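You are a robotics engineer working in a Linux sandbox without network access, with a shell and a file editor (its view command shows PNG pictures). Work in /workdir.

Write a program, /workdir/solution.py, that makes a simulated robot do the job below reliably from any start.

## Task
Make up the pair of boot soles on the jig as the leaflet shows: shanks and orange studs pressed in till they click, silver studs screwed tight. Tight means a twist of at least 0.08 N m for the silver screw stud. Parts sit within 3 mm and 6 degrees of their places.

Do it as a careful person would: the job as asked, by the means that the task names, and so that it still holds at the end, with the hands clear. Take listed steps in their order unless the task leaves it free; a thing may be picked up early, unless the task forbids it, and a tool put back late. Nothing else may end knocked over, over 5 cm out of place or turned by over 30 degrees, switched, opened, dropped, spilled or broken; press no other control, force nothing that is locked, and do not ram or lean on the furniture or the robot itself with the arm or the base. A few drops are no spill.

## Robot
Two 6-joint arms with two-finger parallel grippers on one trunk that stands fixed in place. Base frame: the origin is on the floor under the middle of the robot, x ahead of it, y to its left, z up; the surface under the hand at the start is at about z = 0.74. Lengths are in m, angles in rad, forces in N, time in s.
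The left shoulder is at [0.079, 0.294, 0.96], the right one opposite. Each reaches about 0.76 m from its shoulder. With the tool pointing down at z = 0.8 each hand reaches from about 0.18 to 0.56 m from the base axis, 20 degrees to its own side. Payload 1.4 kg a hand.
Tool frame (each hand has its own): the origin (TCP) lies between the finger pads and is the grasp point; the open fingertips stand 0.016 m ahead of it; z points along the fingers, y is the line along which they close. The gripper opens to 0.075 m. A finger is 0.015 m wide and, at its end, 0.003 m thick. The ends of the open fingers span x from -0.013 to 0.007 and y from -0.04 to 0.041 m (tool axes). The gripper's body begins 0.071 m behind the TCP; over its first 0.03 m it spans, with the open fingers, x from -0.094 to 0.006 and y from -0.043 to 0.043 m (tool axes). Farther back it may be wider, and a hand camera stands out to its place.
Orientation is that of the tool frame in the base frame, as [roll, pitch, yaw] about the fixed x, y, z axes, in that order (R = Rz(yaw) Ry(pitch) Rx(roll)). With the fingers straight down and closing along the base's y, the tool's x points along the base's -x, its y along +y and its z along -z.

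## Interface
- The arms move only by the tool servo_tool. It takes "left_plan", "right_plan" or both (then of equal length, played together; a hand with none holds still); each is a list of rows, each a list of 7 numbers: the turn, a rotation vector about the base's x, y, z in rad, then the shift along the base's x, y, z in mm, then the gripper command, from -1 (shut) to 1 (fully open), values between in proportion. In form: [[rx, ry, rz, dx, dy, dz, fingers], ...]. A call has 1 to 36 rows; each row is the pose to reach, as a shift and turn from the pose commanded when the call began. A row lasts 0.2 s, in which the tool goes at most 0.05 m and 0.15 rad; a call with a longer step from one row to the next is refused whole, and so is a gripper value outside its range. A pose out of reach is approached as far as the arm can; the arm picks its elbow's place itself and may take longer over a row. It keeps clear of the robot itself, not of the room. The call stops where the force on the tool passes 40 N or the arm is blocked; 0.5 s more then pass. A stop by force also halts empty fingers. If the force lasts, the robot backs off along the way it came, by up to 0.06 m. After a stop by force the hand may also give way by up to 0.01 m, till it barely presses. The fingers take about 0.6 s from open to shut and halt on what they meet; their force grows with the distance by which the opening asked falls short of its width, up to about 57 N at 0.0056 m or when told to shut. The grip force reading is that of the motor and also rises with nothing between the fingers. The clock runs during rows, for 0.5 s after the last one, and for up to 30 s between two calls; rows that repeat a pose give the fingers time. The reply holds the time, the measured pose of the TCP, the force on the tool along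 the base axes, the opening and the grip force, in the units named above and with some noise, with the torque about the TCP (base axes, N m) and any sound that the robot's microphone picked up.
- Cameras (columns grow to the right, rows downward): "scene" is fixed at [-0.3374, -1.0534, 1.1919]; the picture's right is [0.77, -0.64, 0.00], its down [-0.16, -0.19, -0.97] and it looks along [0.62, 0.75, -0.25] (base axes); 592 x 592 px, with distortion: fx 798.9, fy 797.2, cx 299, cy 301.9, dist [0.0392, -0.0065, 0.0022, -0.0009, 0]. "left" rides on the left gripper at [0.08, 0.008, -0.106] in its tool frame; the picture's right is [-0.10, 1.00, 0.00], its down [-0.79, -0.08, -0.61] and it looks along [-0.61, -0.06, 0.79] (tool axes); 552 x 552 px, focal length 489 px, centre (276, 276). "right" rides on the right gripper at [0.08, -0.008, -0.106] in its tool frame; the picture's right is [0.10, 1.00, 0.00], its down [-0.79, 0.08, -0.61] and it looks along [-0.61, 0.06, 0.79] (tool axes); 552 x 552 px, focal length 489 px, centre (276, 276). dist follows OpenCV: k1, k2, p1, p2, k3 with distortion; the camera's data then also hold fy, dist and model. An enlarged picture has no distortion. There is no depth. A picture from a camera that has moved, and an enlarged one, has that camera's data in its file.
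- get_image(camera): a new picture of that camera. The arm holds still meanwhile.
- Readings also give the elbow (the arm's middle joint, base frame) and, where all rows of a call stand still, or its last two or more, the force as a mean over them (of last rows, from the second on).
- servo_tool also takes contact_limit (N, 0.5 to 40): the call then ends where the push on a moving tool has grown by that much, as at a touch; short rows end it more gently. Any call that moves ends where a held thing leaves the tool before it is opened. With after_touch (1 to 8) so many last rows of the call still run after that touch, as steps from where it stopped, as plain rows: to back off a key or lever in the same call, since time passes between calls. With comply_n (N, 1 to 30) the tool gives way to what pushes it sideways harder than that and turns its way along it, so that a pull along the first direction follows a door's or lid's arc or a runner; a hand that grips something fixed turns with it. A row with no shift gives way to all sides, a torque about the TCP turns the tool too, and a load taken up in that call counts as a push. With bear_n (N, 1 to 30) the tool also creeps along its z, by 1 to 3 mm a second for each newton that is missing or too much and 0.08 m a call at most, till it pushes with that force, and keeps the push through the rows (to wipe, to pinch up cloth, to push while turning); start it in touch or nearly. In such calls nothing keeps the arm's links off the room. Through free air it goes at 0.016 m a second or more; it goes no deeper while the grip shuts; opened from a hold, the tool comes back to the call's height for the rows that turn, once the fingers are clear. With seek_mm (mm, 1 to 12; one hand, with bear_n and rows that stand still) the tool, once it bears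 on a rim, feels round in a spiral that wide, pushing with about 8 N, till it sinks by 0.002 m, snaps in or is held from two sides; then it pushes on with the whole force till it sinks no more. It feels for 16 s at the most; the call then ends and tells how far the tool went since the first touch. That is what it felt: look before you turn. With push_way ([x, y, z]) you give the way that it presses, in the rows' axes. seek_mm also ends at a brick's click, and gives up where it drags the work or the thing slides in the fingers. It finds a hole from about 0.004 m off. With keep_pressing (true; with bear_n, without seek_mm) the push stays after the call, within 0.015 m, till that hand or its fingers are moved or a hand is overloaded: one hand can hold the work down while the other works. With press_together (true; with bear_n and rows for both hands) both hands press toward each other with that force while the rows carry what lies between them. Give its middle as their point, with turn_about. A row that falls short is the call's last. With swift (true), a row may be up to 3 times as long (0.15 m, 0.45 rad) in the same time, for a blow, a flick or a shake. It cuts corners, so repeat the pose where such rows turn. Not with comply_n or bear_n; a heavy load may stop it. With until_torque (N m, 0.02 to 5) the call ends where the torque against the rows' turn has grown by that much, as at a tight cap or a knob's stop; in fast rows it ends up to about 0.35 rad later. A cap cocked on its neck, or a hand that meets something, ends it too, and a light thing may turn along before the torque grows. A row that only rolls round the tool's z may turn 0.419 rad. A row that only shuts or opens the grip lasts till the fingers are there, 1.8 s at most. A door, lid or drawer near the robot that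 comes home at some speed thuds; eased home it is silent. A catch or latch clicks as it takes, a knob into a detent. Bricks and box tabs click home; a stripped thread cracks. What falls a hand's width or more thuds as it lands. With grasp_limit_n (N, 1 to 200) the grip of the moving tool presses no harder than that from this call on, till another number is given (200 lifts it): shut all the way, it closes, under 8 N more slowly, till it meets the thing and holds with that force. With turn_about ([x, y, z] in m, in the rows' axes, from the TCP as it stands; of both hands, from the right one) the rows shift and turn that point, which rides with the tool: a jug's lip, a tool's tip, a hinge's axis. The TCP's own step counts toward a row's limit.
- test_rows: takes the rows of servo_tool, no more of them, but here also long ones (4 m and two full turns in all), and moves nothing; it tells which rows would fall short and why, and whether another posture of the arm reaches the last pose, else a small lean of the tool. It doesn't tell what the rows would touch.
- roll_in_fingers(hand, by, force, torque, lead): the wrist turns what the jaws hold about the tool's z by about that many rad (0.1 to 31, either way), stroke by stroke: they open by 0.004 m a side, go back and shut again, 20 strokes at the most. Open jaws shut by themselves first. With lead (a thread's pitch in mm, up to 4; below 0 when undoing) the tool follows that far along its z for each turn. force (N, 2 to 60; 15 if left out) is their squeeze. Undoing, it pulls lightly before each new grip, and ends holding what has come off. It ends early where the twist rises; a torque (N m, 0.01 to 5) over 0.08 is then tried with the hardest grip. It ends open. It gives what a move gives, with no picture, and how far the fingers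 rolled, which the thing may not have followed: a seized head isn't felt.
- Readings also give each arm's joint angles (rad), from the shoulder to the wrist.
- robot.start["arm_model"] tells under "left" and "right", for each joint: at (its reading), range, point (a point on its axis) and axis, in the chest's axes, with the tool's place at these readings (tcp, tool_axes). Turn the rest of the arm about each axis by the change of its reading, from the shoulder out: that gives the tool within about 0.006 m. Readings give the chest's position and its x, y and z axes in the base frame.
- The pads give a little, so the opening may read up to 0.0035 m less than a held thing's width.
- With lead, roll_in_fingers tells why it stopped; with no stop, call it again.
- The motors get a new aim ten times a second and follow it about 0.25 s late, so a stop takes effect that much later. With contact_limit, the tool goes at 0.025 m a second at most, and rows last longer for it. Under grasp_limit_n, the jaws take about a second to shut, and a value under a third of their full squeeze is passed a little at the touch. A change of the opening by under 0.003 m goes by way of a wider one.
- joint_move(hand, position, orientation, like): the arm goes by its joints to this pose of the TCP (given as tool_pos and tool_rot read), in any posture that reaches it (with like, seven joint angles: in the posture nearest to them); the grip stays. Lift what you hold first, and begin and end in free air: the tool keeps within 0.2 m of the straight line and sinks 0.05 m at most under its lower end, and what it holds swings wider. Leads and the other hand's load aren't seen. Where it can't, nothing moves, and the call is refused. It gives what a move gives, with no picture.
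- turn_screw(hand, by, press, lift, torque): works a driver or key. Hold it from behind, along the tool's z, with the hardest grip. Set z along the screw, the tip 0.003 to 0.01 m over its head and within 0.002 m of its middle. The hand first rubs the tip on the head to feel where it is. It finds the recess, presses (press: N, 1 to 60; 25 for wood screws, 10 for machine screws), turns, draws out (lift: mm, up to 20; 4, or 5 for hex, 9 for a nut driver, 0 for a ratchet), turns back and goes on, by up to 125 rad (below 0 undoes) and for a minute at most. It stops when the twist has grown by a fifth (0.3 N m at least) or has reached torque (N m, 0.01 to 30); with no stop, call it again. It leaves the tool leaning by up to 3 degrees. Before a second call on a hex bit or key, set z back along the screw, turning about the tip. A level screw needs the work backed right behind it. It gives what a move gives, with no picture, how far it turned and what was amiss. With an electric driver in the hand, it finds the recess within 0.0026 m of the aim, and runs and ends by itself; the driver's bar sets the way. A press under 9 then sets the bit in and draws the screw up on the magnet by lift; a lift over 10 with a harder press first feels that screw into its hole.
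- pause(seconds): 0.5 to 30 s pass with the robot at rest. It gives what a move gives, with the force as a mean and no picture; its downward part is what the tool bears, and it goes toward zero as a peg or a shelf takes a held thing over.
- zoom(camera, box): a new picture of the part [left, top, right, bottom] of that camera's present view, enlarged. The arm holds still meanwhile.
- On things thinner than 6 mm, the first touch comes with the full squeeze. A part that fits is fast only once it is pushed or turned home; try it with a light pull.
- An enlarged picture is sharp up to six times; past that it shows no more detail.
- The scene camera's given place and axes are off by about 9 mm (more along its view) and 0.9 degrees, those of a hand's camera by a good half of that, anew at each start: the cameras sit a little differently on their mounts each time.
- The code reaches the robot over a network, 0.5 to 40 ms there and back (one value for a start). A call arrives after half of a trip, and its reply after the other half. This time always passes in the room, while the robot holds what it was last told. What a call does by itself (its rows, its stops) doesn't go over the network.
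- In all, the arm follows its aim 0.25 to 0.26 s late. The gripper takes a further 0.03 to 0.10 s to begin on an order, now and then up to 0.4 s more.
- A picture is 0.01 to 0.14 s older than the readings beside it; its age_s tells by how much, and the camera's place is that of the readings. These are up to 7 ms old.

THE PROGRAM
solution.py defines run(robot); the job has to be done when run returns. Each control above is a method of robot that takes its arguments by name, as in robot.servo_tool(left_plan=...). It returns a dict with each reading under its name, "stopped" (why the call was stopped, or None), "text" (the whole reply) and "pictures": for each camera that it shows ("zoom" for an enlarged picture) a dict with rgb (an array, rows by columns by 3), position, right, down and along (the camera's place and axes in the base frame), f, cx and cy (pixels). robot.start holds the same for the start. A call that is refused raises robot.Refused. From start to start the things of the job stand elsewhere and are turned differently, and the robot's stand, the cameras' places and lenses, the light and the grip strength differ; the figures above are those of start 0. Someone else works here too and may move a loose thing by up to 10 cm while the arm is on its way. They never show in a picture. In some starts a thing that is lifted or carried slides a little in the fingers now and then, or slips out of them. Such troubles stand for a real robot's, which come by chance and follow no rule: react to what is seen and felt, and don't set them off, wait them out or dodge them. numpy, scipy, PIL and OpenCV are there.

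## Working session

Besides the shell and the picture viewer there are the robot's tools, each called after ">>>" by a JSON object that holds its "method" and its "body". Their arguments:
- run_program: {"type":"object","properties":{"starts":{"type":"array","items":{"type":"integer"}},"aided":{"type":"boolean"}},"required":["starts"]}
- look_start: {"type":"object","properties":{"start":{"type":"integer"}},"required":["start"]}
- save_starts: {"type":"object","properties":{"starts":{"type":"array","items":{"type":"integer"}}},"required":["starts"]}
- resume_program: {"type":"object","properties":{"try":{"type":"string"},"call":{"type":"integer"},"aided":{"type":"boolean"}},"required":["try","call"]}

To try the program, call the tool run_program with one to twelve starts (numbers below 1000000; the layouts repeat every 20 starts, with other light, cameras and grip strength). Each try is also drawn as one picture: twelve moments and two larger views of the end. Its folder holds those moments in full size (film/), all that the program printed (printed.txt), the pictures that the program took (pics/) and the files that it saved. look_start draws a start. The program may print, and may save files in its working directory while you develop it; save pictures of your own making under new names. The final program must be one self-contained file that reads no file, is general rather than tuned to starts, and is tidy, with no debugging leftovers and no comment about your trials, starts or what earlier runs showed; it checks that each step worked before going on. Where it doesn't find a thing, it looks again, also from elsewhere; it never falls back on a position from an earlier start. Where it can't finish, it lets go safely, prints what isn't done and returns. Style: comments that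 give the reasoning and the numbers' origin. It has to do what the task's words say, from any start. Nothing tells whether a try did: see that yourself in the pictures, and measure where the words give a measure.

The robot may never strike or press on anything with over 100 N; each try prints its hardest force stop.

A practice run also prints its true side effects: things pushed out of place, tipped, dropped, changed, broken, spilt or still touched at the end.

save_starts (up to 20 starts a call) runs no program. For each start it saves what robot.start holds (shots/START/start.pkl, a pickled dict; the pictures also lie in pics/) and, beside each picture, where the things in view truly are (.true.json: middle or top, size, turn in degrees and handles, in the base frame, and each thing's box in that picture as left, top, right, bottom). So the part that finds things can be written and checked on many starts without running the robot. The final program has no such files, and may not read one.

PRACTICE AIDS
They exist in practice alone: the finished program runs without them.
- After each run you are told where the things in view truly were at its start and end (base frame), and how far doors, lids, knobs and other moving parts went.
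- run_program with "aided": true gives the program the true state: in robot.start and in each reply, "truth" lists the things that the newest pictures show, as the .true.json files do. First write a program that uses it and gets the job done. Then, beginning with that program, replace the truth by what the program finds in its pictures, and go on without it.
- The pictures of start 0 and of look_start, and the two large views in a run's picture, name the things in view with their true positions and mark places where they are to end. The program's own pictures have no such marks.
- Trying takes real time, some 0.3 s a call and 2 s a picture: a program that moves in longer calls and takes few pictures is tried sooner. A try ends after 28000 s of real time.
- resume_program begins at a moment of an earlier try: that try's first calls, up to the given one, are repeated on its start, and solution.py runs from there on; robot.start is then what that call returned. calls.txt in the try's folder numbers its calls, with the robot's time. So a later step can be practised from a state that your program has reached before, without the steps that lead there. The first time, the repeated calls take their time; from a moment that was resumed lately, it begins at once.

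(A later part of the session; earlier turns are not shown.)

```bash
cd /workdir && cat src/f_work.py
```

```text
# ---------------------------------------------------------------- the work

def persist(step, tries=4):
    """Repeats a step that runs into trouble; each try begins by looking again."""
    for left in reversed(range(tries)):
        try:
            return step()
        except Trouble as trouble:
            if not left:
                raise
            print(f"Trying again: {trouble}.")


class Worker:
    """One arm, which makes up the sole on its side, and what it has found out.

    `fitted`, shared by both, lists what is on the jig as (part, seat in the jig's frame)."""

    # Where to aim at each try to get pegs into holes, in mm along and across the camera's line of
    # sight, which tells depth worst. The chamfers catch within 1.6 mm.
    AIMS = [(0, 0), (1.6, 0), (-1.6, 0), (3.2, 0), (-3.2, 0), (0, 1.3), (0, -1.3)]

    def __init__(self, robot, side, fitted):
        self.arm, self.side, self.sign, self.fitted = Arm(robot, side), side, SIDES[side], fitted
        self.sole = SOLES[side]
        self.jig = self.tray = None
        self.loose = []                     # (part, pose) of what was last seen lying about
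        self.part = self.held = None        # what is in the hand, and its pose in the tool's frame
        self.parked = False

    def park(self):
        if not self.parked:
            self.arm.go(hand_pose(np.array([0.3, self.sign * 0.36, TABLE_Z + 0.2]), 0, 0))
        self.parked = True

    # ---- finding things

    def search(self, what, spot, first):
        """Looks down at the bench from one place after another, until spot(view) finds the thing."""
        places = [(x, self.sign * y) for x in (0.43, 0.33, 0.53) for y in (0.3, 0.4, 0.18, 0.06, -0.04)]
        for x, y in [first] + sorted(places, key=lambda p: norm(np.subtract(p, first))):
            self.arm.go(hand_pose(np.array([x, y, TABLE_Z + 0.16]), 0, 15 * DEG * (x > 0.5)), FULL_OPENING)
            found = spot(self.arm.look())
            if found is not None:
                return found
        raise Trouble(f"the {self.side} hand did not find the {what}")

    def jig_marks(self, sides):
        """What shows of the jig on these sides: the printed outline, or the sole that covers it.
        Until both soles are on, the plate's edges count as well."""
        seated = [side for side in sides if any(part is SOLES[side] for part, _ in self.fitted)]
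        bare = [print_marks(side) for side in sides if side not in seated]
        bare += [plate_sides()] if bare else []
        return lambda view, T: bare + [m.placed(sole_seat(side)) for side in seated
                                       for m in SOLES[side].marks(view, T @ sole_seat(side))]

    def survey(self):
        """Finds the sole and the jig, and from several views of them the errors of camera and arm."""
        arm, s, sightings, mounts = self.arm, self.sign, [], []

        def keep(thing, z, fit):
            """Returns the thing's pose in the light of all sightings so far."""
            seen = inv(fit.view.camera) @ fit.T
            sightings.append((thing, z, arm.q, seen @ pose(MIDDLE)))
            mounts.extend(m for m in [arm.find_mount(fit.view)] if m is not None)
            if mounts:
                arm.mount = nudged(arm.mount, np.median([gap(arm.mount, m) for m in mounts], axis=0))
            arm.calibrate(sightings)
            return arm.T @ arm.mount @ seen

        def look_again(T, marks, point, heading, tilt):
            arm.go(hand_pose(at(T, np.array(point) * MM), yaw_of(T) + heading * DEG, tilt * DEG))
            view = arm.look()
            fits = (Fit(view, marks, T, slack(8, 8, 2, 2), MIDDLE, search) for search in (40, 80))
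            return next((fit for fit in fits if good(fit, 100, 0.7)), None)

        # Someone may shift the sole between two looks, so each sighting of it stands alone.
        top = BOARD_Z + SOLE_THICK
        self.tray = keep("sole", top, self.search(self.sole.name, self.sole.sight, (0.42, s * 0.4)))
        fit = look_again(self.tray, self.sole.marks, (40, 0, 50), 0, 42)
        self.loose = [(self.sole, keep("sole again", top, fit))] if fit else []
        self.jig = keep("jig", JIG_Z, self.search("jig", sight_jig, (0.41, s * 0.04)))
        for place in ((0, s * 50, 100), -s * 85, 15), ((100, s * 50, 75), -s * 25, 43):
            fit = look_again(self.jig, self.jig_marks(SIDES), *place)
            if fit is None:
                raise Trouble(f"the {self.side} hand lost sight of the jig")
            self.jig = keep("jig", JIG_Z, fit)
        if not mounts:
            raise Trouble(f"the {self.side} camera did not make out its fingers")

        # A held sole hides its pins and most of the print. So the jig is measured now, with the
        # empty hand, in the very posture in which the sole will be brought.
        seat = raised(self.jig @ sole_seat(self.side), HEEL_PIN)
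        arm.go(arm.over(self.grip_at(seat @ self.sole.waist, self.tilt_for(self.sole, sole_seat(self.side))), 8 * MM))
        fit = Fit(arm.look(), self.jig_marks(SIDES), self.jig, slack(3, 2, 0.7, 1), MIDDLE, 20)
        if not good(fit, 60, 0.7):
            raise Trouble(f"the {self.side} hand did not see the jig from close by")
        self.jig = fit.T

    def locate(self, part):
        """The nearest loose part of this kind; looks for it if none is known."""
        def known():
            return min((T for kind, T in self.loose if kind is part), key=lambda T: T[0, 3], default=None)

        def spot(view):
            kinds = [part] if part is self.sole else [BAR, SHANK, ORANGE, SILVER]
            self.loose = [(kind, T) for kind in kinds for T in kind.find(view) if not self.on_jig(T)]
            return known()
        # The small parts stand in line some 130 mm inward of where the sole lay.
        inward = 0 if part is self.sole else -self.sign * 130 * MM
        return known() if known() is not None else self.search(part.name, spot, at(self.tray, [-50 * MM, inward, 0])[:2])

    def on_jig(self, T):
        x, y, _ = at(inv(self.jig), T[:3, 3]) - MIDDLE
        return abs(x) < 0.14 and abs(y) < 0.11

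    # ---- taking

    @staticmethod
    def grip_at(waist, tilt, skew=0.0, roll=0.0, opening=0.0):
        """The tool's pose with the lower fingertip 1.6 mm over the ground that a part rests on."""
        point = waist[:3, 3] + UP * (1.6 * MM + abs(np.sin(roll)) * opening / 2)
        corner = CORNER * [min(1, tilt / (45 * DEG)) ** 2, 1, 1]       # upright fingers take it in their middle
        return hand_pose(point + UP * (CORNER - corner)[0] * np.sin(tilt), yaw_of(waist) + skew, tilt, roll, corner)

    def tilt_for(self, part, seat):
        """The least lean of the fingers with which the arm reaches this seat."""
        waist = raised(self.jig @ seat @ part.waist, part.pins[0][1])
        for tilt in np.arange(part.least_tilt, 50, 2) * DEG:
            if self.arm.reaches(self.grip_at(waist, tilt)):
                break
        return tilt

    @staticmethod
    def opening_for(part, skew, roll):
        """9 mm to spare on each side; less when the fingers lean sideways, as one then stands high."""
        return min(FULL_OPENING, (part.width + 25 * MM * abs(np.sin(skew))) / np.cos(skew) + (12 if roll else 18) * MM
                   + FULL_OPENING * (part.width > 0.04))

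    def plan_grip(self, part, T, tilt):
        """The turn by which to take a part, and the tilt, skew and roll of the fingers: within reach,
        near the tilt asked, and with no other part in the camera's way."""
        arm, options = self.arm, []
        others = np.array([P[:3, 3] - T[:3, 3] for _, P in self.loose if P is not T]).reshape(-1, 3)
        for turn in np.arange(0, 2 * np.pi - 1e-6, part.period):
            waist = T @ pose(R=rot(UP * turn)) @ part.waist
            off = wrap(yaw_of(waist) - arm.bearing(waist))
            in_line = np.clip(1 - abs(others @ waist[:3, 1]) / (16 * MM), 0, 1).sum()
            if abs(off) < 150 * DEG:
                options += [(abs(off) / DEG / 10 + 5 * in_line + more + skew + 3 * roll, turn, tilt + more * DEG,
                             -np.sign(off) * skew * DEG, -np.sign(off) * roll * DEG)
                            for more in range(0, max(1, 45 - int(tilt / DEG)), 2) for skew in part.skews for roll in part.rolls]
        for _, turn, *grip in sorted(options):
            waist = T @ pose(R=rot(UP * turn)) @ part.waist
            if arm.reaches(self.grip_at(waist, *grip)):
                return turn, grip
        raise Trouble(f"the {part.name} lies out of the {self.side} hand's reach")

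    def take(self, part, tilt):
        arm = self.arm
        T = self.locate(part)
        turn, grip = self.plan_grip(part, T, tilt)
        self.loose = [(kind, P) for kind, P in self.loose if P is not T]
        opening = self.opening_for(part, *grip[1:])
        T = first = T @ pose(R=rot(UP * turn))

        def tool():
            return self.grip_at(T @ part.waist, *grip, opening)

        def see(guess, room):
            fit = Fit(arm.look(), part.marks, guess, room, part.middle, 30)
            if not good(fit, 30, 0.5) or norm(gap(first, fit.T)[:3]) > 12 * MM:
                self.loose = []
                raise Trouble(f"the {part.name} is no longer where it was seen")
            return fit.T
        arm.go(arm.over(tool(), 22 * MM), opening)
        T = see(part.settled(T), slack(2, 1.2, 0.3, 2))
        arm.land(raised(tool(), 1.5 * MM))
        if part is self.sole:
            T = see(T, slack(2, 1, 0.3, 2))
        else:
            # The camera sees a small part at a grazing angle, so its distance hangs on the height
            # of the ground. A light touch with the fingertips tells that height.
            arm.press(arm.fingertips(), 2)
            T = see(raised(T, arm.fingertips()[2] - T[2, 3]), slack(3, 0.2, 0.3, 2))
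        for _ in range(4):
            x, y, z = arm.land(tool())
            if np.hypot(x, y) < 1.3 * MM and abs(z) < 1 * MM:
                break
        arm.jaws(0)
        if abs(arm.opening - part.width) > 4 * MM:
            arm.jaws(opening)
            self.loose = []
            raise Trouble(f"the fingers closed to {arm.opening / MM:.0f} mm on the {part.name}")
        # The closing fingers centre the part and square it up.
        waist = inv(arm.T) @ flat(*(T @ part.waist)[:3, 3], heading_of(arm.T))
        waist[1, 3] = 0
        self.part, self.held = part, waist @ inv(part.waist)

    # ---- putting

    def carried(self):
        return self.arm.T @ self.held

    def see_held(self, view, floor):
        """Measures how the part sits in the fingers; what is below `floor` is in a hole."""
        arm, part, guess = self.arm, self.part, self.carried()
        if arm.opening < part.width - 4 * MM:
            raise Trouble(f"the {part.name} slipped out of the fingers")

        def measure(T, freedom, search):
            # Between the pads it can slide and pitch, but hardly anything else.
            room = np.array([1.2 * MM, 0.6 * MM, 1.2 * MM, 2 * DEG, 1.5 * DEG, 1.5 * DEG]) * freedom
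            return Fit(view, lambda *seen: part.marks(*seen, floor), T, room, part.waist[:3, 3], search)
        fit = measure(guess, 1, 4)
        for search in (16, 32, 56):
            if not good(fit, 20, part.sure):        # it may have slid; a new place must fit clearly better
                slid = measure(measure(guess, 4, search).T, 3, 4)
                fit = slid if slid.count > 1.25 * fit.count else fit
        if not good(fit, 20, 0.45):
            raise Trouble(f"the {part.name} does not show in the fingers as it should")
        # A part's size tells its distance to some 3 mm only. Unless it has moved more than that,
        # the distance is kept from the grip, or as it was felt.
        sight = fit.T[:3, 3] - view.camera[:3, 3]
        farther = norm(guess[:3, 3] - view.camera[:3, 3]) - norm(sight)
        keep = abs(farther) < 4 * MM and part is not self.sole
        self.held = inv(arm.T) @ pose(sight / norm(sight) * farther * keep) @ fit.T
        part.hide(view, fit.T)

    def see_jig(self, view, jig, room):
        for kind, seat in self.fitted:
            if kind not in SOLES.values():
                kind.hide(view, jig @ seat)
        sides = [self.side] if self.part.pegged else SIDES
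        fit = Fit(view, self.jig_marks(sides), jig, room, MIDDLE, 20 if room[0] > 1.5 * MM else 8)
        if not good(fit, 30, 0.5):
            raise Trouble(f"the {self.side} hand does not see where the {self.part.name} goes")
        return fit.T

    def see_work(self, jig, near=True):
        """Measures the part in the hand and the jig in one picture; returns the jig."""
        view = self.arm.look()
        self.see_held(view, (jig @ sole_seat(self.side))[2, 3])
        if self.part is self.sole:      # too little shows to tell more than the play in the first joint
            return self.see_jig(view, self.jig, np.array([0.5 * MM, 1.5 * MM, 0.4 * MM, *[0.2 * DEG] * 3]))
        return self.see_jig(view, jig, slack(1.5, 0.3, 0.2, 0.5) if near else slack(3, 2, 1, 1))

    def misses(self, seat):
        """How far each of the held part's pegs or holes is from its place."""
        points = np.array([point for point, _ in self.part.pins])
        return at(self.carried(), points) - at(seat, points)

    def enter(self, seat):
        """Brings the held part down until its pegs are in their holes, or its holes on their pins.
        Returns the jig as last seen.

        A peg that has missed sticks where it stands, so each new try begins with a lift."""
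        arm, part, jig = self.arm, self.part, self.jig
        (lead, first), *rest = part.pins
        later = [(point, height) for point, height in rest if height < first]
        lead = lead if later else np.mean([point for point, _ in part.pins], 0)

        def tool(height, aside=np.zeros(3)):
            return pose(aside) @ raised(jig @ seat, height) @ inv(self.held)

        def hover(aside):
            """2 mm up. The press that follows draws the hand inward by a third of that."""
            return tool(first + 2 * MM, aside + arm.outward(jig @ seat) * 0.7 * MM)

        def is_in(mouth, jig):
            return self.misses(jig @ seat)[:, 2].max() < mouth - part.entered

        beside = rot(UP * arm.bearing(jig @ seat)) @ [-1, self.sign, 0] * (3.6 if part.pegged else 5.3) * MM
        arm.go(arm.over(hover(beside * (part is not self.sole)), 10 * MM))
        jig = self.see_work(jig, near=False)
        if part is not self.sole:
            # It is first set down beside its place, where its height is known. Along the line of
            # sight, that gives its distance (to 0.25 mm in height, against 1.5 mm from the grip).
            arm.land(hover(beside))
            arm.press(at(self.carried(), lead), 2)
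            jig = self.see_work(jig, near=False)
            sight = self.carried()[:3, 3] - (arm.T @ arm.mount)[:3, 3]
            sight /= norm(sight)
            short = first - self.misses(jig @ seat)[:, 2].min()
            self.held = inv(arm.T) @ pose(sight * short * sight[2] / (sight[2] ** 2 + (0.25 / 1.5) ** 2)) @ self.carried()

        for aim in self.AIMS:
            aside = rot(UP * heading_of(arm.T)) @ [*aim, 0] * MM * (0.35 if part is self.sole else 1)
            for _ in range(4):
                arm.land(hover(aside))
                jig = self.see_work(jig)
                if norm(gap(arm.T, hover(aside))[:2]) < 0.8 * MM:
                    break
            arm.press(at(self.carried(), lead), 2, stir=1.5)
            if not is_in(first, self.see_work(jig)):
                continue
            for point, mouth in later:      # gently: pushed so far from the grip, a sole pivots in the fingers
                arm.creep(tool(mouth - 5 * MM))
                arm.press(at(self.carried(), point), 0, stir=1)
            if all(is_in(mouth, self.see_work(jig)) for _, mouth in later):
                return jig
        raise Trouble(f"the {part.name} did not find its place")

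    def let_go(self):
        self.arm.jaws(self.part.width + 12 * MM)
        self.part = self.held = None

    def lay(self, seat):
        """A sole or the bar: onto the pins, and down until it rests."""
        arm, jig = self.arm, self.enter(seat)
        for _ in range(3):
            arm.creep(raised(jig @ seat, -3 * MM) @ inv(self.held))
            jig = self.see_work(jig)
            if self.misses(jig @ seat)[:, 2].max() < 1.5 * MM:
                return self.let_go()
        raise Trouble(f"the {self.part.name} sticks on its pins")

    def press_in(self, seat):
        """A shank or an orange stud: pushes harder and harder until it clicks."""
        arm, jig = self.arm, self.enter(seat)
        heard = arm.heard
        for force in (5, 8, 12, 16):
            stopped = arm.press(self.carried()[:3, 3], force)
            heard += arm.heard
            if stopped or "snap" in heard:
                break
        if not stopped:
            arm.press(self.carried()[:3, 3], 0)
        if "snap" not in heard:
            raise Trouble(f"the {self.part.name} did not click")
        self.let_go()

    def screw_in(self, seat):
        """A silver stud: half turns with a light grip, then a measured twist."""
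        arm, part = self.arm, self.part
        seat = self.enter(seat) @ seat
        axis, lead = seat[:3, 3], arm.lead[:3] + gap(arm.rest, arm.sent)[:3] / 3
        for stroke in range(16):
            start = raised(seat, max(0, 5.8 - 0.5 * stroke) * MM) @ inv(self.held)
            if stroke:
                lead = np.clip(lead + 0.6 * gap(arm.T, start)[:3], -4 * MM, 4 * MM)
                arm.jaws(12 * MM)
            path = [pose(lead) @ arm.aim(about(axis, -UP * a) @ start) for a in np.linspace(0, np.pi, 25)]
            if arm.send(path[3::3], until_torque=0.15, swift=True) if 0 < stroke < 10 else arm.send(path[1:], until_torque=0.15):
                for _ in range(4):
                    arm.send([about(axis, -UP * 0.02) @ arm.sent] * 3)
                    if arm.twist() > 0.25:
                        arm.send([arm.read])
                        return self.let_go()
            if not stroke:
                arm.rest, height = arm.sent, arm.T[2, 3]
                arm.press(axis, -3)
                if arm.T[2, 3] > height + 3 * MM:
                    raise Trouble(f"the thread of the {part.name} did not take")
                arm.press(axis, 0)
            arm.set_jaws(26 * MM)
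            arm.send([arm.sent] + path[::-3] + path[:1], swift=True)
        raise Trouble(f"the {part.name} did not get tight")

    def fit(self, put, part, seat):
        """Takes a part and puts it in its seat."""
        def once():
            if self.part and self.arm.opening < part.width - 4 * MM:
                self.part, self.loose = None, []
            if self.part is None:
                self.take(part, self.tilt_for(part, seat))
            put(seat)
        persist(once)
        self.fitted.append((part, seat))

    # ---- the leaflet's steps

    def seat_on_sole(self, xy, yaw):
        """A seat in the jig's frame; yaw(bearing) gives the heading of the fingers there."""
        seat = sole_seat(self.side) @ pose(on_sole(self.side, xy))
        return seat @ pose(R=rot(UP * yaw(self.arm.bearing(self.jig @ seat) - yaw_of(self.jig))))

    def steps(self, kind):
        if kind == "sole":
            return [(self.lay, self.sole, sole_seat(self.side))]
        if kind == "bar":
            return [(self.lay, BAR, flat(0, 0, SOLE_THICK, -self.sign * np.pi / 2))]
        if kind == "shank":
            return [(self.press_in, SHANK, self.seat_on_sole(np.mean(SHANK_HOLES, 0), lambda b: 0))]
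        if kind == "orange":
            return [(self.press_in, ORANGE, self.seat_on_sole(xy, lambda b: b)) for xy in ORANGE_HOLES]
        return [(self.screw_in, SILVER, self.seat_on_sole(xy, lambda b: b + np.pi / 2)) for xy in SILVER_HOLES]
```

```bash
cd /workdir && cat dev/harness.py dev/full.py dev/cfg.py dev/lib.py dev/ed.py build.sh sl.sh; ls runs; ls runs/026_start8 | head -30
```

```text
# ======================= development harness =======================
import pickle as _pk, os as _os, time as _tm, sys as _sys, traceback as _tb
np.set_printoptions(precision=1,suppress=True,linewidth=220,formatter={'float':lambda x:'%.1f'%x})
_F=open('dev.txt','w',buffering=1)
def LOG(*a): print(*a,file=_F)
def mmdeg(g): return np.r_[g[:3]*1e3,g[3:6]/DEG,g[6:]]
class Rob:
    def __init__(s,r,n=0): s.r=r;s.n=n;s.pics=0;s.start=r.start;s.Refused=r.Refused;s.truth=r.start.get('truth')
    def __getattr__(s,k):
        f=getattr(s.r,k)
        def g(**kw):
            s.n+=1;t0=_tm.time();out=f(**kw)
            if 'truth' in out: s.truth=out['truth']
            if 'pictures' in out and out['pictures']: s.pics+=1
            fr=_sys._getframe(1);st=[]
            while fr and len(st)<4:
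                if fr.f_code.co_name[0] not in '_<' and fr.f_code.co_name not in('play','see'): st.append(fr.f_code.co_name)
                fr=fr.f_back
            h='left' if 'left_plan' in kw or kw.get('hand')=='left' or kw.get('camera')=='left' else 'right'
            opt={a:b for a,b in kw.items() if not a.endswith('_plan')}
            if k in('get_image','zoom'): LOG(f'#{s.n} pic {s.pics} {h}',st[1:3],'%.1fs'%(_tm.time()-t0));return out
            known=('mean force','stops so far','_tool_','_ft_','_grip','_joint a','_elbow','chest','truth','text','pictures','time_s','stopped','joints allow')
            extra={a:b for a,b in out.items() if not any(x in a for x in known)}
            rows=kw.get(h+'_plan')
            LOG(f'#{s.n} t={out.get("time_s")} {k if k!="servo_tool" else ""} {h}',"<".join(st[1:]),opt or '',(len(rows),np.array(rows[-1][3:6])) if rows else '','->',np.array(out[h+'_tool_pos'])*1e3,'F',out[h+'_ft_force'],'M',out[h+'_ft_torque'],'w',out[h+'_grip_width'],out[h+'_gripper_force'],out['stopped'] or '',extra or '','%.1fs'%(_tm.time()-t0))
            odd=[l for l in out['text'].split('\n') if not any(l.startswith(p) for p in('left_','right_','time_s','chest','left joints','right joints','truth'))]
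            if odd: LOG('   TEXT',odd)
            return out
        return g
ROB=None
_fit0=Fit.__init__;_ov={}
def _fit(self,view,marks,guess,*a,**k):
    _fit0(self,view,marks,guess,*a,**k)
    who=_sys._getframe(1).f_code.co_name
    if who=='find_mount': LOG('   mount',round(self.share,2),mmdeg(self.x));return
    LOG('   fit',who,'share %.2f n %d'%(self.share,self.count),'x',mmdeg(self.x),'doubt',mmdeg(self.doubt[:6]),'T',self.T[:3,3]*1e3,rotvec(self.T[:3,:3])/DEG)
    if _ov.get('n')!=ROB.pics: _ov.update(n=ROB.pics,A=cv2.resize(view.rgb,None,fx=2,fy=2,interpolation=cv2.INTER_CUBIC))
    A=_ov['A']
    for m,P,uv,n,_ in self.laid():
        off,ok=m.trace(view,uv,n,2)
        for u,o,kk in zip(uv,off,ok): cv2.circle(A,(int(u[0]*2),int(u[1]*2)),0,(0,255,0) if kk and abs(o)<1.2 else (255,0,255),2)
    cv2.imwrite('o%03d.jpg'%ROB.pics,A[...,::-1],[1,85])
Fit.__init__=_fit
_look0=Arm.look
def _look(self,*a,**k):
    v=_look0(self,*a,**k)
    _pk.dump(dict(pic=v.picture,camera=v.camera,T=self.T,q=self.q,opening=self.opening,side=self.side,truth=ROB.truth),open('v%03d.pkl'%ROB.pics,'wb'))
    return v
Arm.look=_look
_PARTS={p.name:p for p in [BAR,SHANK,ORANGE,SILVER,*SOLES.values()]}
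def checkpoint(name,W):
    class P(_pk.Pickler):
        def persistent_id(s,o): return 'rob' if o is ROB else o.name if isinstance(o,Part) else None
    st={k:({a:b for a,b in vars(w).items() if a not in('arm',)},{a:b for a,b in vars(w.arm).items() if a not in('joints','reply')},vars(w.arm.joints)) for k,w in W.items()}
    P(open(f'ck_{ROB.n}.pkl','wb')).dump(st);LOG('CHECKPOINT',name,ROB.n)
def restore(run,n):
    import glob
    class U(_pk.Unpickler):
        def persistent_load(s,i): return ROB if i=='rob' else _PARTS[i]
    out={}
    for k,(w,a,j) in U(open(glob.glob(f'/workdir/runs/{run}*/ck_{n}.pkl')[0],'rb')).load().items():
        W=Worker.__new__(Worker);W.__dict__.update(w)
        W.arm=Arm.__new__(Arm);W.arm.__dict__.update(a);W.arm.joints=Joints.__new__(Joints);W.arm.joints.__dict__.update(j);out[k]=W
    return out
_miss0=Worker.misses
def _miss(self,seat):
    m=_miss0(self,seat);R=rot(UP*self.arm.bearing(seat));LOG('   MISS',self.part.name,(m@R*1e3).round(1).tolist(),'lean',rotvec(self.carried()[:3,:3]@seat[:3,:3].T)/DEG,'held',self.held[:3,3]*1e3,'tilt %.1f'%(180-lean_of(self.arm.T)/DEG));return m
Worker.misses=_miss
_creep0=Arm.creep
_land0=Arm.land
def _land(self,T):
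    m=_land0(self,T);R=rot(UP*self.bearing(self.T));e=gap(T,self.T)
    LOG('   LAND lead',self.lead[:3]@R*1e3,self.lead[3:]/DEG,'off',e[:3]@R*1e3,e[3:]/DEG);return m
_press0=Arm.press
def _press(self,*a,**k):
    T=self.T;out=_press0(self,*a,**k);R=rot(UP*self.bearing(T));e=gap(T,self.T)
    LOG('   PRESS',a[1:],k,'moved',e[:3]@R*1e3,e[3:]/DEG);return out
Arm.press=_press
Arm.land=_land
def print(*a,_p=print,**k):
    _p(*a,**k)
    if not k: _p('PRINT',*a,file=_F)
def _creep(self,*stops,**k):
    w=gap(self.T,stops[-1]);R=rot(UP*self.bearing(self.T));_creep0(self,*stops,**k);e=gap(stops[-1],self.T)
    LOG('   CREEP',_sys._getframe(1).f_code.co_name,'way',w[:3]@R*1e3,w[3:]/DEG,'off',e[:3]@R*1e3,e[3:]/DEG)
Arm.creep=_creep
_send0=Arm.send;_MV=open('moves.pkl','wb')
def _send(self,poses,**k):
    q0=self.q;c0=self.joints.solve(self.sent,self.q,False)
    out=_send0(self,poses,**k)
    prev=[T for T in poses if not np.allclose(T,poses[-1])]
    c=self.joints.solve(self.sent,self.q,False)
    _pk.dump(dict(n=ROB.n,side=self.side,q0=q0,c0=c0,q=self.q,c=c,cprev=self.joints.solve(prev[-1],self.q,False) if prev else c0,who=[_sys._getframe(i).f_code.co_name for i in(1,2)],rows=len(poses),opening=self.opening,out=out),_MV);_MV.flush()
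    return out
Arm.send=_send
def zoomat(side,box): return ROB.zoom(camera=side,box=[int(b) for b in box])
ORDER=[('sole','right'),('sole','left'),('bar','right'),('shank','right'),('shank','left'),('orange','left'),('orange','right'),('silver','right'),('silver','left')]
def run(robot):
    global ROB
    ROB=Rob(robot,RESUME[1] if RESUME else 0)
    if RESUME: W=restore(*RESUME)
    else:
        fitted=[];W={s:Worker(ROB,s,fitted) for s in SIDES}
    def use(s):
        W['left' if s=='right' else 'right'].park();W[s].parked=False;return W[s]
    if not RESUME:
        for s in('left','right'):
            w=use(s);persist(w.survey);LOG('errors',w.arm.errors/DEG,'mount',w.arm.mount[:3,3]*1e3,'jig',w.jig[:3,3]*1e3,rotvec(w.jig[:3,:3])/DEG)
        checkpoint('survey',W)
    fitted=W['left'].fitted;k=0
    for kind,s in ORDER:
        for do,part,seat in W[s].steps(kind):
            k+=1
            if k<=len(fitted): continue
            if k>LAST: return
            LOG('=====',k,s,part.name,_tm.strftime('%H:%M:%S'))
            use(s).fit(do,part,seat);checkpoint(part.name,W)
    for w in W.values(): w.park()
RESUME=None;LAST=14
import glob,pickle,sys,json
sys.path.append('/workdir')
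for _f in sorted(glob.glob('/workdir/src/[a-y]_*.py')): exec(compile(open(_f).read(),_f,'exec'))
from show import show
np.set_printoptions(precision=3,suppress=True,linewidth=200)
def log(n): return pickle.load(open(glob.glob(f'/workdir/runs/{n}*/log.pkl')[0],'rb'))
def shot(s): return pickle.load(open(f'/workdir/shots/{s}/start.pkl','rb'))
def camT(p):
    u,_,vt=np.linalg.svd(np.array([p['right'],p['down'],p['along']]).T);return pose(p['position'],u@vt)
def rd(r,h): return pose(r[h+'_tool_pos'],Rotation.from_euler('xyz',r[h+'_tool_rot']).as_matrix())
def overlay(fit,A=None):
    v=fit.view
    if A is None: A=v.rgb.copy();A[v.hidden>0]=A[v.hidden>0]*0.7+np.array([0,40,0])
    for m,P,uv,n,_ in fit.laid():
        off,ok=m.trace(v,uv,n,2)
        for u,o,k in zip(uv,off,ok): cv2.circle(A,(int(u[0]),int(u[1])),0,(0,255,0) if k and abs(o)<1.2 else (255,0,255),2)
    return A
def lv(run,n):
    d=pickle.load(open(glob.glob(f'/workdir/runs/{run}*/v%03d.pkl'%n)[0],'rb'));v=View(d['pic'],d['camera']);hide_gripper(v,d['T'],d['opening']);v.d=d;return v
def mmdeg(g): return np.r_[g[:3]*1e3,g[3:6]/DEG,g[6:]]
def tile(ims,cols,W=None,out='/tmp/v.png'):
    ims=[cv2.resize(a,(W,W),interpolation=cv2.INTER_CUBIC) if W else a for a in ims];ims+=[ims[0]*0]*(-len(ims)%cols)
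    cv2.imwrite(out,np.vstack([np.hstack(ims[i:i+cols]) for i in range(0,len(ims),cols)])[...,::-1])
def closeup(fit,half=50,k=5,P=None):
    v=fit.view;c=v.project(fit.T,np.zeros((1,3)) if P is None else P)[0];x,y=int(c[0])-half,int(c[1])-half
    A=cv2.warpAffine(v.rgb,np.array([[k,0,-x*k+(k-1)/2],[0,k,-y*k+(k-1)/2]],float),(2*half*k,)*2,flags=cv2.INTER_CUBIC)
    for m,P,uv,n,_ in fit.laid():
        off,ok=m.trace(v,uv,n,2)
        for u,o,kk in zip(uv,off,ok): cv2.circle(A,(int((u[0]-x)*k),int((u[1]-y)*k)),1,(0,255,0) if kk and abs(o)<1.2 else (255,0,255),-1)
    return A
def sub(f,a,b):
    s=open(f).read(); assert s.count(a)==1,(f,a,s.count(a)); open(f,'w').write(s.replace(a,b))
def cut(f,a,b,new):
    s=open(f).read();i=s.index(a);j=s.index(b,i) if b else len(s);open(f,'w').write(s[:i]+new+s[j:])
A,B,C,D,E,F=['/workdir/src/'+n+'.py' for n in('a_geom','b_parts','c_vision','d_joints','e_arm','f_work')]
#!/bin/bash
# usage: build.sh [suffix files]
cd /workdir; cat src/[a-y]_*.py "$@" > solution.py; python3 -m py_compile solution.py; wc -l solution.py
#!/bin/bash
# show the dev log of the newest (or given) run
R=$(ls -d /workdir/runs/${1}* | tail -1); date; echo $R; sed "s/'\(left\|right\)_mean force': \[[^]]*\],\? \?//g; s/{}//; s/<<module>//; s/array//g" $R/dev.txt | cut -c1-${2:-260}
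002_start0
003_start8
004_start8
005_start8
006_start8
007_start0
008_start0
009_start0
009_start3
010_start8
011_start0
012_start0
013_start0
014_start0
015_start0
016_start0
017_start0
018_start0
019_start0
019_start1
020_start0
020_start1
020_start2
020_start3
020_start4
020_start5
021_start4
022_start4
023_start1
023_start2
024_start2
025_start1
025_start7
026_start1
026_start8
calls.txt
ck_111.pkl
ck_133.pkl
ck_161.pkl
ck_206.pkl
ck_229.pkl
ck_253.pkl
ck_276.pkl
ck_28.pkl
ck_53.pkl
ck_74.pkl
dev.txt
film
film.png
moves.pkl
o001.jpg
o002.jpg
o003.jpg
o004.jpg
o005.jpg
o006.jpg
o007.jpg
o008.jpg
o009.jpg
o010.jpg
o011.jpg
o012.jpg
o013.jpg
o014.jpg
o015.jpg
```

```bash
cd /workdir && cat runs/026_start8/printed.txt | tail -30; ./sl.sh 026_start8 200 | tail -120
```

```text
Trying again: the fingers closed to 64 mm on the clamp bar.
Trying again: the orange stud did not click.
Trying again: the orange stud did not click.
Trying again: the orange stud did not click.
Trying again: the orange stud did not click.
Traceback (most recent call last):
  File "solution.py", line 1387, in run
    use(s).fit(do,part,seat);checkpoint(part.name,W)
    ~~~~~~~~~~^^^^^^^^^^^^^^
  File "solution.py", line 1249, in fit
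    persist(once)
    ~~~~~~~^^^^^^
  File "solution.py", line 888, in persist
    return step()
  File "solution.py", line 1248, in once
    put(seat)
    ~~~^^^^^^
  File "solution.py", line 1211, in press_in
    raise Trouble(f"the {self.part.name} did not click")
<run_path>.Trouble: the orange stud did not click
   LAND lead [5.4 1.3 3.0] [0.6 -1.3 -0.4] off [2.1 0.1 1.4] [0.2 -0.1 -0.0]
#313 pic 110 right ['see_work', 'enter'] 1.0s
   fit measure share 0.94 n 47 x [0.6 0.0 -0.1 -0.1 0.3 -0.0 -0.5 -1.0] doubt [1.0 0.1 0.1 0.9 1.2 1.5] T [662.1 -3.0 769.0] [0.2 0.3 26.2]
   fit see_jig share 0.73 n 214 x [0.5 0.5 0.5 0.0 -0.1 -0.1 -0.0 0.2 0.0 -0.5] doubt [0.1 0.1 0.1 0.0 0.1 0.1] T [511.3 24.7 751.2] [0.3 0.1 0.4]
#314 t=532.0  right land<enter<press_in  (10, ([-0.8, -0.3, -0.2])) -> [650.5 -14.9 784.9] F [-1.0, -1.5, 0.4] M [-0.01, 0.0, 0.03] w 0.0136 55.8   2.6s
   TEXT ['stops so far: 2']
   LAND lead [5.5 1.3 3.4] [0.6 -1.4 -0.4] off [-0.1 0.1 -0.7] [-0.1 0.3 0.0]
#315 pic 111 right ['see_work', 'enter'] 1.4s
   fit measure share 0.94 n 47 x [0.5 0.1 -0.0 -0.0 0.2 0.0 -0.5 -1.0] doubt [1.0 0.1 0.1 0.9 1.2 1.5] T [660.4 -3.7 767.6] [0.2 0.5 26.3]
   fit see_jig share 0.71 n 195 x [0.1 -0.1 0.0 0.0 -0.0 -0.0 -0.0 0.2 0.1 -0.5] doubt [0.2 0.1 0.1 0.1 0.1 0.1] T [511.4 24.7 751.2] [0.3 0.1 0.4]
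#316 t=535.1  right press<enter<press_in  (12, ([-9.7, -4.7, -19.0])) -> [650.7 -15.2 777.8] F [-0.3, -0.5, 0.1] M [0.0, 0.0, 0.0] w 0.0136 56.0   8.0s
   TEXT ['stops so far: 2']
   PRESS (2,) {'stir': 1.5} moved [0.1 -0.4 -7.1] [-0.2 -0.2 -0.4]
#317 pic 112 right ['see_work', 'enter'] 1.0s
   fit measure share 0.93 n 28 x [0.2 -0.1 -0.1 -0.2 0.0 0.0 -0.3 0.0] doubt [1.1 0.2 0.1 1.1 1.2 1.5] T [660.4 -4.4 760.4] [-0.2 0.3 25.9]
   fit see_jig share 0.67 n 130 x [-0.4 -1.1 -0.1 -0.0 0.1 0.2 -0.0 0.1 0.3 -0.3] doubt [0.3 0.1 0.2 0.1 0.1 0.1] T [510.9 23.4 751.2] [0.3 0.2 0.6]
   MISS orange stud [[1.1, 0.0, 0.8]] lean [-0.6 0.1 -0.5] held [7.9 -0.1 19.5] tilt 54.8
#318 t=536.8  right press<press_in<once  (5, ([-15.7, -7.6, -27.4])) -> [649.8 -15.3 775.1] F [-5.0, -1.4, 4.9] M [0.04, -0.06, 0.01] w 0.0136 56.5   5.6s
   TEXT ['stops so far: 2']
   PRESS (5,)  moved [-0.9 0.3 -2.7] [-0.0 0.2 -0.0]
#319 t=538.3  right press<press_in<once  (5, ([-16.8, -8.2, -25.8])) -> [649.1 -14.6 774.3] F [-0.6, -1.1, 7.1] M [0.01, -0.02, 0.01] w 0.0136 56.1   5.3s
   TEXT ['stops so far: 2']
   PRESS (8,)  moved [-0.3 0.9 -0.8] [-0.0 0.1 0.1]
#320 t=540.3  right press<press_in<once  (5, ([-24.4, -11.9, -32.2])) -> [652.4 -14.2 778.1] F [1.0, -0.1, 0.5] M [-0.01, -0.04, -0.02] w 0.0136 56.2 stopped in row 5 (right hand): the arm was blocked
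   TEXT ['stops so far: 3', 'stopped in row 5 (right hand): the arm was blocked; the commanded pose is now the measured one']
   PRESS (12,)  moved [3.1 -1.1 3.8] [0.5 -0.8 -0.1]
PRINT Trying again: the orange stud did not click.
#321 t=543.3  right go<enter<press_in  (12, ([-4.3, -10.2, 17.3])) -> [642.1 -27.1 789.9] F [-2.8, -0.8, 1.6] M [-0.06, 0.03, 0.07] w 0.0136 56.1   4.6s
   TEXT ['stops so far: 3']
#322 pic 113 right ['see_work', 'enter'] 1.1s
   fit measure share 0.94 n 48 x [0.5 0.1 0.0 0.4 0.1 -0.0 -0.4 -0.8] doubt [1.0 0.1 0.1 0.9 1.2 1.5] T [651.7 -15.9 772.6] [0.0 1.6 26.5]
   fit see_jig share 0.79 n 236 x [-0.4 1.0 0.2 0.1 0.2 0.1 -0.0 0.4 0.6 -0.4] doubt [0.2 0.1 0.1 0.1 0.1 0.1] T [511.6 25.1 751.0] [0.3 0.1 0.5]
#323 t=545.8  right land<enter<press_in  (9, ([7.0, 7.9, -4.8])) -> [649.8 -20.2 785.9] F [-2.0, -0.4, -0.1] M [-0.02, 0.03, 0.06] w 0.0136 56.9   2.3s
   TEXT ['stops so far: 3']
   LAND lead [6.4 0.6 5.0] [0.8 -1.4 -0.4] off [0.1 -1.1 0.7] [-0.2 -0.0 0.0]
#324 t=547.1  right press<enter<press_in  (4, ([-9.7, -4.6, -19.0])) -> [649.1 -19.6 783.0] F [3.6, 2.0, 1.2] M [-0.03, 0.11, 0.02] w 0.0136 55.9   2.2s
   TEXT ['stops so far: 3']
   PRESS (2,)  moved [-0.4 0.8 -2.9] [0.1 0.3 -0.0]
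#325 pic 114 right ['see_work', 'enter'] 1.0s
   fit measure share 0.96 n 43 x [0.4 0.1 -0.0 0.1 0.1 -0.0 -0.4 -0.8] doubt [1.1 0.1 0.1 0.9 1.2 1.5] T [658.9 -8.4 765.8] [0.3 0.5 26.3]
   fit see_jig share 0.61 n 156 x [-0.1 -0.2 0.4 0.0 -0.0 0.1 -0.0 0.3 0.5 -0.4] doubt [0.4 0.2 0.2 0.1 0.1 0.1] T [511.4 24.8 751.4] [0.3 0.1 0.6]
   MISS orange stud [[-3.3, -3.9, 5.8]] lean [-0.1 0.4 -0.1] held [7.8 0.0 19.5] tilt 55.0
#326 t=550.0  right land<enter<press_in  (11, ([12.5, 11.0, 18.8])) -> [653.8 -13.7 787.5] F [-2.2, -0.8, -0.1] M [-0.01, 0.01, 0.02] w 0.0136 56.0   4.1s
   TEXT ['stops so far: 3']
   LAND lead [5.7 1.0 3.8] [0.7 -1.4 -0.3] off [1.1 -0.8 2.0] [0.1 0.0 -0.1]
#327 pic 115 right ['see_work', 'enter'] 1.0s
   fit measure share 0.94 n 48 x [0.9 0.1 -0.1 -0.3 0.3 0.0 -0.6 -1.3] doubt [1.0 0.1 0.1 0.9 1.2 1.5] T [662.5 -3.1 770.5] [-0.0 0.2 26.4]
   fit see_jig share 0.75 n 210 x [0.5 0.3 -0.1 -0.0 -0.0 -0.2 -0.0 0.7 0.0 -0.5] doubt [0.1 0.1 0.1 0.0 0.1 0.1] T [511.9 25.2 751.2] [0.2 0.1 0.4]
#328 t=552.5  right land<enter<press_in  (9, ([-0.5, 0.0, -1.4])) -> [653.5 -13.1 784.7] F [-2.0, -0.7, 0.9] M [-0.02, 0.02, 0.05] w 0.0136 55.8   2.3s
   TEXT ['stops so far: 3']
   LAND lead [5.2 1.0 4.2] [0.8 -1.2 -0.5] off [0.9 0.1 -0.6] [-0.0 -0.3 0.3]
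#329 pic 116 right ['see_work', 'enter'] 1.0s
   fit measure share 0.94 n 48 x [0.9 0.1 -0.1 -0.1 0.3 0.0 -0.6 -1.2] doubt [1.0 0.1 0.1 0.9 1.2 1.5] T [662.3 -2.5 767.8] [-0.0 -0.1 26.5]
   fit see_jig share 0.69 n 171 x [0.1 -0.1 -0.1 0.0 -0.0 0.1 -0.0 -0.1 -0.0 -0.4] doubt [0.3 0.1 0.2 0.1 0.1 0.1] T [512.0 25.1 751.1] [0.3 0.0 0.5]
#330 t=555.3  right land<enter<press_in  (10, ([-0.3, -0.3, 0.2])) -> [652.3 -12.7 785.2] F [-2.2, -1.0, 0.0] M [-0.01, 0.01, 0.01] w 0.0136 56.1   2.4s
   TEXT ['stops so far: 3']
   LAND lead [5.3 0.3 4.1] [0.6 -1.2 -0.4] off [-0.1 1.0 0.1] [0.3 0.0 -0.1]
#331 pic 117 right ['see_work', 'enter'] 1.0s
   fit measure share 0.94 n 48 x [0.9 0.1 -0.1 -0.3 0.2 0.0 -0.6 -1.3] doubt [1.0 0.1 0.1 0.9 1.2 1.5] T [661.1 -1.9 768.3] [0.3 0.1 26.2]
   fit see_jig share 0.68 n 174 x [0.0 -0.0 0.0 0.0 0.0 0.0 -0.0 0.1 -0.0 -0.4] doubt [0.3 0.1 0.1 0.1 0.1 0.1] T [512.0 25.1 751.1] [0.3 0.1 0.5]
#332 t=557.9  right land<enter<press_in  (10, ([0.4, -0.6, -0.1])) -> [652.3 -13.3 784.4] F [-3.0, -1.3, 1.7] M [0.0, 0.03, 0.03] w 0.0136 55.4   2.3s
   TEXT ['stops so far: 3']
   LAND lead [5.5 -0.0 4.5] [0.7 -1.3 -0.3] off [-0.4 0.6 -0.6] [-0.1 0.2 -0.1]
#333 pic 118 right ['see_work', 'enter'] 0.9s
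   fit measure share 0.92 n 47 x [0.7 0.1 -0.1 0.0 0.2 0.0 -0.5 -1.3] doubt [1.0 0.1 0.1 0.9 1.2 1.5] T [660.9 -2.7 767.5] [0.2 0.4 26.2]
   fit see_jig share 0.67 n 168 x [0.4 -0.5 -0.1 -0.0 0.0 -0.0 -0.0 0.4 -0.0 -0.4] doubt [0.3 0.1 0.2 0.1 0.1 0.1] T [512.4 24.6 751.1] [0.3 0.1 0.5]
#334 t=561.0  right press<enter<press_in  (12, ([-9.6, -4.7, -19.2])) -> [651.1 -14.1 777.3] F [-1.3, -1.0, 1.5] M [-0.07, -0.03, 0.0] w 0.0136 55.9   8.4s
   TEXT ['stops so far: 3']
   PRESS (2,) {'stir': 1.5} moved [-1.4 -0.3 -7.1] [-0.4 0.7 -0.2]
#335 pic 119 right ['see_work', 'enter'] 1.5s
   fit measure share 0.90 n 27 x [0.3 -0.1 -0.1 -0.1 0.0 -0.0 -0.4 0.0] doubt [1.1 0.2 0.1 1.0 1.2 1.5] T [659.2 -4.0 760.2] [-0.0 1.2 26.0]
   fit see_jig share 0.70 n 130 x [-1.4 -0.1 -0.1 0.0 0.1 0.4 -0.0 0.0 0.4 -0.3] doubt [0.3 0.1 0.2 0.1 0.1 0.1] T [511.0 24.1 751.1] [0.3 0.2 0.9]
   MISS orange stud [[-0.7, -0.3, 0.7]] lean [-0.6 0.9 -0.7] held [8.8 -0.2 17.9] tilt 55.1
#336 t=562.7  right press<press_in<once  (5, ([-15.4, -7.5, -27.5])) -> [650.7 -15.1 775.4] F [0.9, 0.0, 4.0] M [-0.05, 0.06, 0.01] w 0.0136 55.6   6.1s
   TEXT ['stops so far: 3']
   PRESS (5,)  moved [-0.8 -0.7 -1.9] [-0.1 0.2 0.1]
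#337 t=564.2  right press<press_in<once  (5, ([-16.7, -8.1, -26.1])) -> [649.8 -14.5 774.0] F [-1.2, -0.9, 7.4] M [-0.01, 0.01, 0.03] w 0.0136 56.3   5.1s
   TEXT ['stops so far: 3']
   PRESS (8,)  moved [-0.6 0.9 -1.4] [-0.0 0.0 -0.0]
#338 t=566.2  right press<press_in<once  (5, ([-24.2, -11.8, -32.5])) -> [652.7 -14.2 777.6] F [0.7, -0.4, 0.8] M [0.06, -0.01, -0.01] w 0.0136 56.1 stopped in row 5 (right hand): the arm was blocked;
   TEXT ['stops so far: 4', 'stopped in row 5 (right hand): the arm was blocked; the commanded pose is now the measured one']
   PRESS (12,)  moved [2.7 -1.0 3.6] [0.2 -0.4 -0.2]
PRINT Trying again: the orange stud did not click.
#339 t=569.2  right go<enter<press_in  (12, ([-3.2, -9.5, 17.4])) -> [645.5 -27.4 790.1] F [-1.1, -1.8, 0.0] M [0.01, -0.01, 0.02] w 0.0136 55.8   5.6s
   TEXT ['stops so far: 4']
#340 pic 120 right ['see_work', 'enter'] 1.2s
   fit measure share 0.92 n 46 x [0.9 0.2 0.0 0.3 0.1 -0.0 -0.4 -1.2] doubt [1.0 0.1 0.1 0.9 1.2 1.5] T [654.2 -16.7 773.3] [0.2 1.1 26.2]
   fit see_jig share 0.75 n 214 x [-0.3 0.6 0.6 0.2 0.2 0.2 -0.0 0.8 0.7 -0.4] doubt [0.2 0.1 0.1 0.1 0.1 0.1] T [511.7 24.6 751.3] [0.3 0.0 0.6]
#341 t=571.6  right land<enter<press_in  (9, ([5.2, 8.8, -5.0])) -> [651.9 -16.7 786.2] F [-1.5, -0.5, 0.5] M [0.0, 0.02, -0.03] w 0.0136 56.2   3.1s
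   TEXT ['stops so far: 4']
   LAND lead [4.1 0.9 4.2] [0.4 -0.9 -0.2] off [1.8 1.3 1.0] [0.1 -0.2 0.3]
#342 t=573.0  right press<enter<press_in  (4, ([-9.7, -4.7, -19.2])) -> [649.8 -17.3 782.3] F [0.0, -0.4, 2.1] M [0.01, 0.05, -0.01] w 0.0136 55.8   2.9s
   TEXT ['stops so far: 4']
   PRESS (2,)  moved [-2.1 0.3 -3.9] [-0.3 0.6 -0.1]
#343 pic 121 right ['see_work', 'enter'] 1.2s
   fit measure share 0.93 n 40 x [0.6 0.1 -0.0 0.0 -0.6 -0.0 -0.6 -1.0] doubt [1.1 0.1 0.1 0.9 1.3 1.5] T [658.3 -6.7 765.5] [0.4 -0.1 26.6]
   fit see_jig share 0.62 n 149 x [-0.5 -0.3 -0.3 -0.0 0.1 0.1 -0.0 0.3 0.4 -0.3] doubt [0.4 0.2 0.2 0.1 0.1 0.1] T [511.1 24.2 751.1] [0.2 0.2 0.8]
   MISS orange stud [[-3.0, -2.1, 6.1]] lean [0.1 -0.2 0.0] held [8.7 -0.1 17.8] tilt 55.9
#344 t=575.9  right land<enter<press_in  (11, ([11.5, 9.0, 18.1])) -> [653.2 -13.2 786.8] F [-2.4, -1.5, 1.3] M [-0.04, 0.02, 0.03] w 0.0136 56.0   4.9s
   TEXT ['stops so far: 4']
   LAND lead [4.1 0.8 3.0] [0.3 -0.7 -0.3] off [0.0 0.0 2.1] [0.1 -0.2 0.2]
#345 pic 122 right ['see_work', 'enter'] 1.0s
   fit measure share 0.92 n 48 x [1.1 0.1 -0.2 -0.1 0.1 0.0 -0.6 -1.4] doubt [1.0 0.1 0.1 0.9 1.2 1.5] T [661.1 -2.9 770.0] [0.2 0.0 26.8]
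   fit see_jig share 0.70 n 196 x [0.5 0.5 0.3 0.0 -0.1 -0.1 -0.0 0.5 0.0 -0.5] doubt [0.2 0.1 0.1 0.1 0.1 0.1] T [511.6 24.8 751.3] [0.3 0.0 0.7]
#346 t=579.0  right press<enter<press_in  (12, ([-9.7, -4.7, -19.1])) -> [650.9 -14.2 777.5] F [2.3, 0.8, 0.5] M [-0.05, 0.0, 0.0] w 0.0136 56.2   7.6s
   TEXT ['stops so far: 4']
   PRESS (2,) {'stir': 1.5} moved [-2.5 0.0 -9.3] [-0.5 0.8 -0.5]
#347 pic 123 right ['see_work', 'enter'] 1.0s
   fit measure share 0.90 n 28 x [0.3 -0.1 -0.1 -0.3 -0.4 0.0 -0.5 0.0] doubt [1.1 0.2 0.1 1.0 1.4 1.5] T [658.1 -4.7 760.5] [-0.4 0.5 26.4]
   fit see_jig share 0.69 n 127 x [-1.1 -0.6 -0.1 0.0 0.1 0.3 -0.0 0.2 0.3 -0.3] doubt [0.3 0.1 0.2 0.1 0.1 0.1] T [510.5 24.0 751.2] [0.3 0.1 0.9]
   MISS orange stud [[-1.5, -0.6, 0.8]] lean [-0.7 0.2 -0.3] held [9.3 -0.3 16.9] tilt 55.0
#348 t=580.6  right press<press_in<once  (5, ([-15.4, -7.4, -27.2])) -> [650.4 -14.8 775.4] F [-0.1, -0.6, 4.9] M [0.01, 0.03, -0.02] w 0.0136 56.1   3.7s
   TEXT ['stops so far: 4']
   PRESS (5,)  moved [-0.7 -0.3 -2.1] [-0.2 0.4 0.1]
#349 t=582.1  right press<press_in<once  (5, ([-16.6, -8.1, -25.7])) -> [649.7 -13.8 774.5] F [2.9, 0.9, 7.3] M [-0.01, 0.05, 0.04] w 0.0136 56.1   4.5s
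   TEXT ['stops so far: 4']
   PRESS (8,)  moved [-0.2 1.2 -0.9] [-0.0 0.1 -0.0]
#350 t=584.2  right press<press_in<once  (5, ([-24.1, -11.7, -32.2])) -> [652.7 -14.1 777.4] F [-0.2, -0.1, 0.7] M [0.02, -0.06, 0.03] w 0.0136 56.4 stopped in row 5 (right hand): the arm was blocked;
   TEXT ['stops so far: 5', 'stopped in row 5 (right hand): the arm was blocked; the commanded pose is now the measured one']
   PRESS (12,)  moved [2.5 -1.6 2.9] [0.2 -0.6 -0.1]
```

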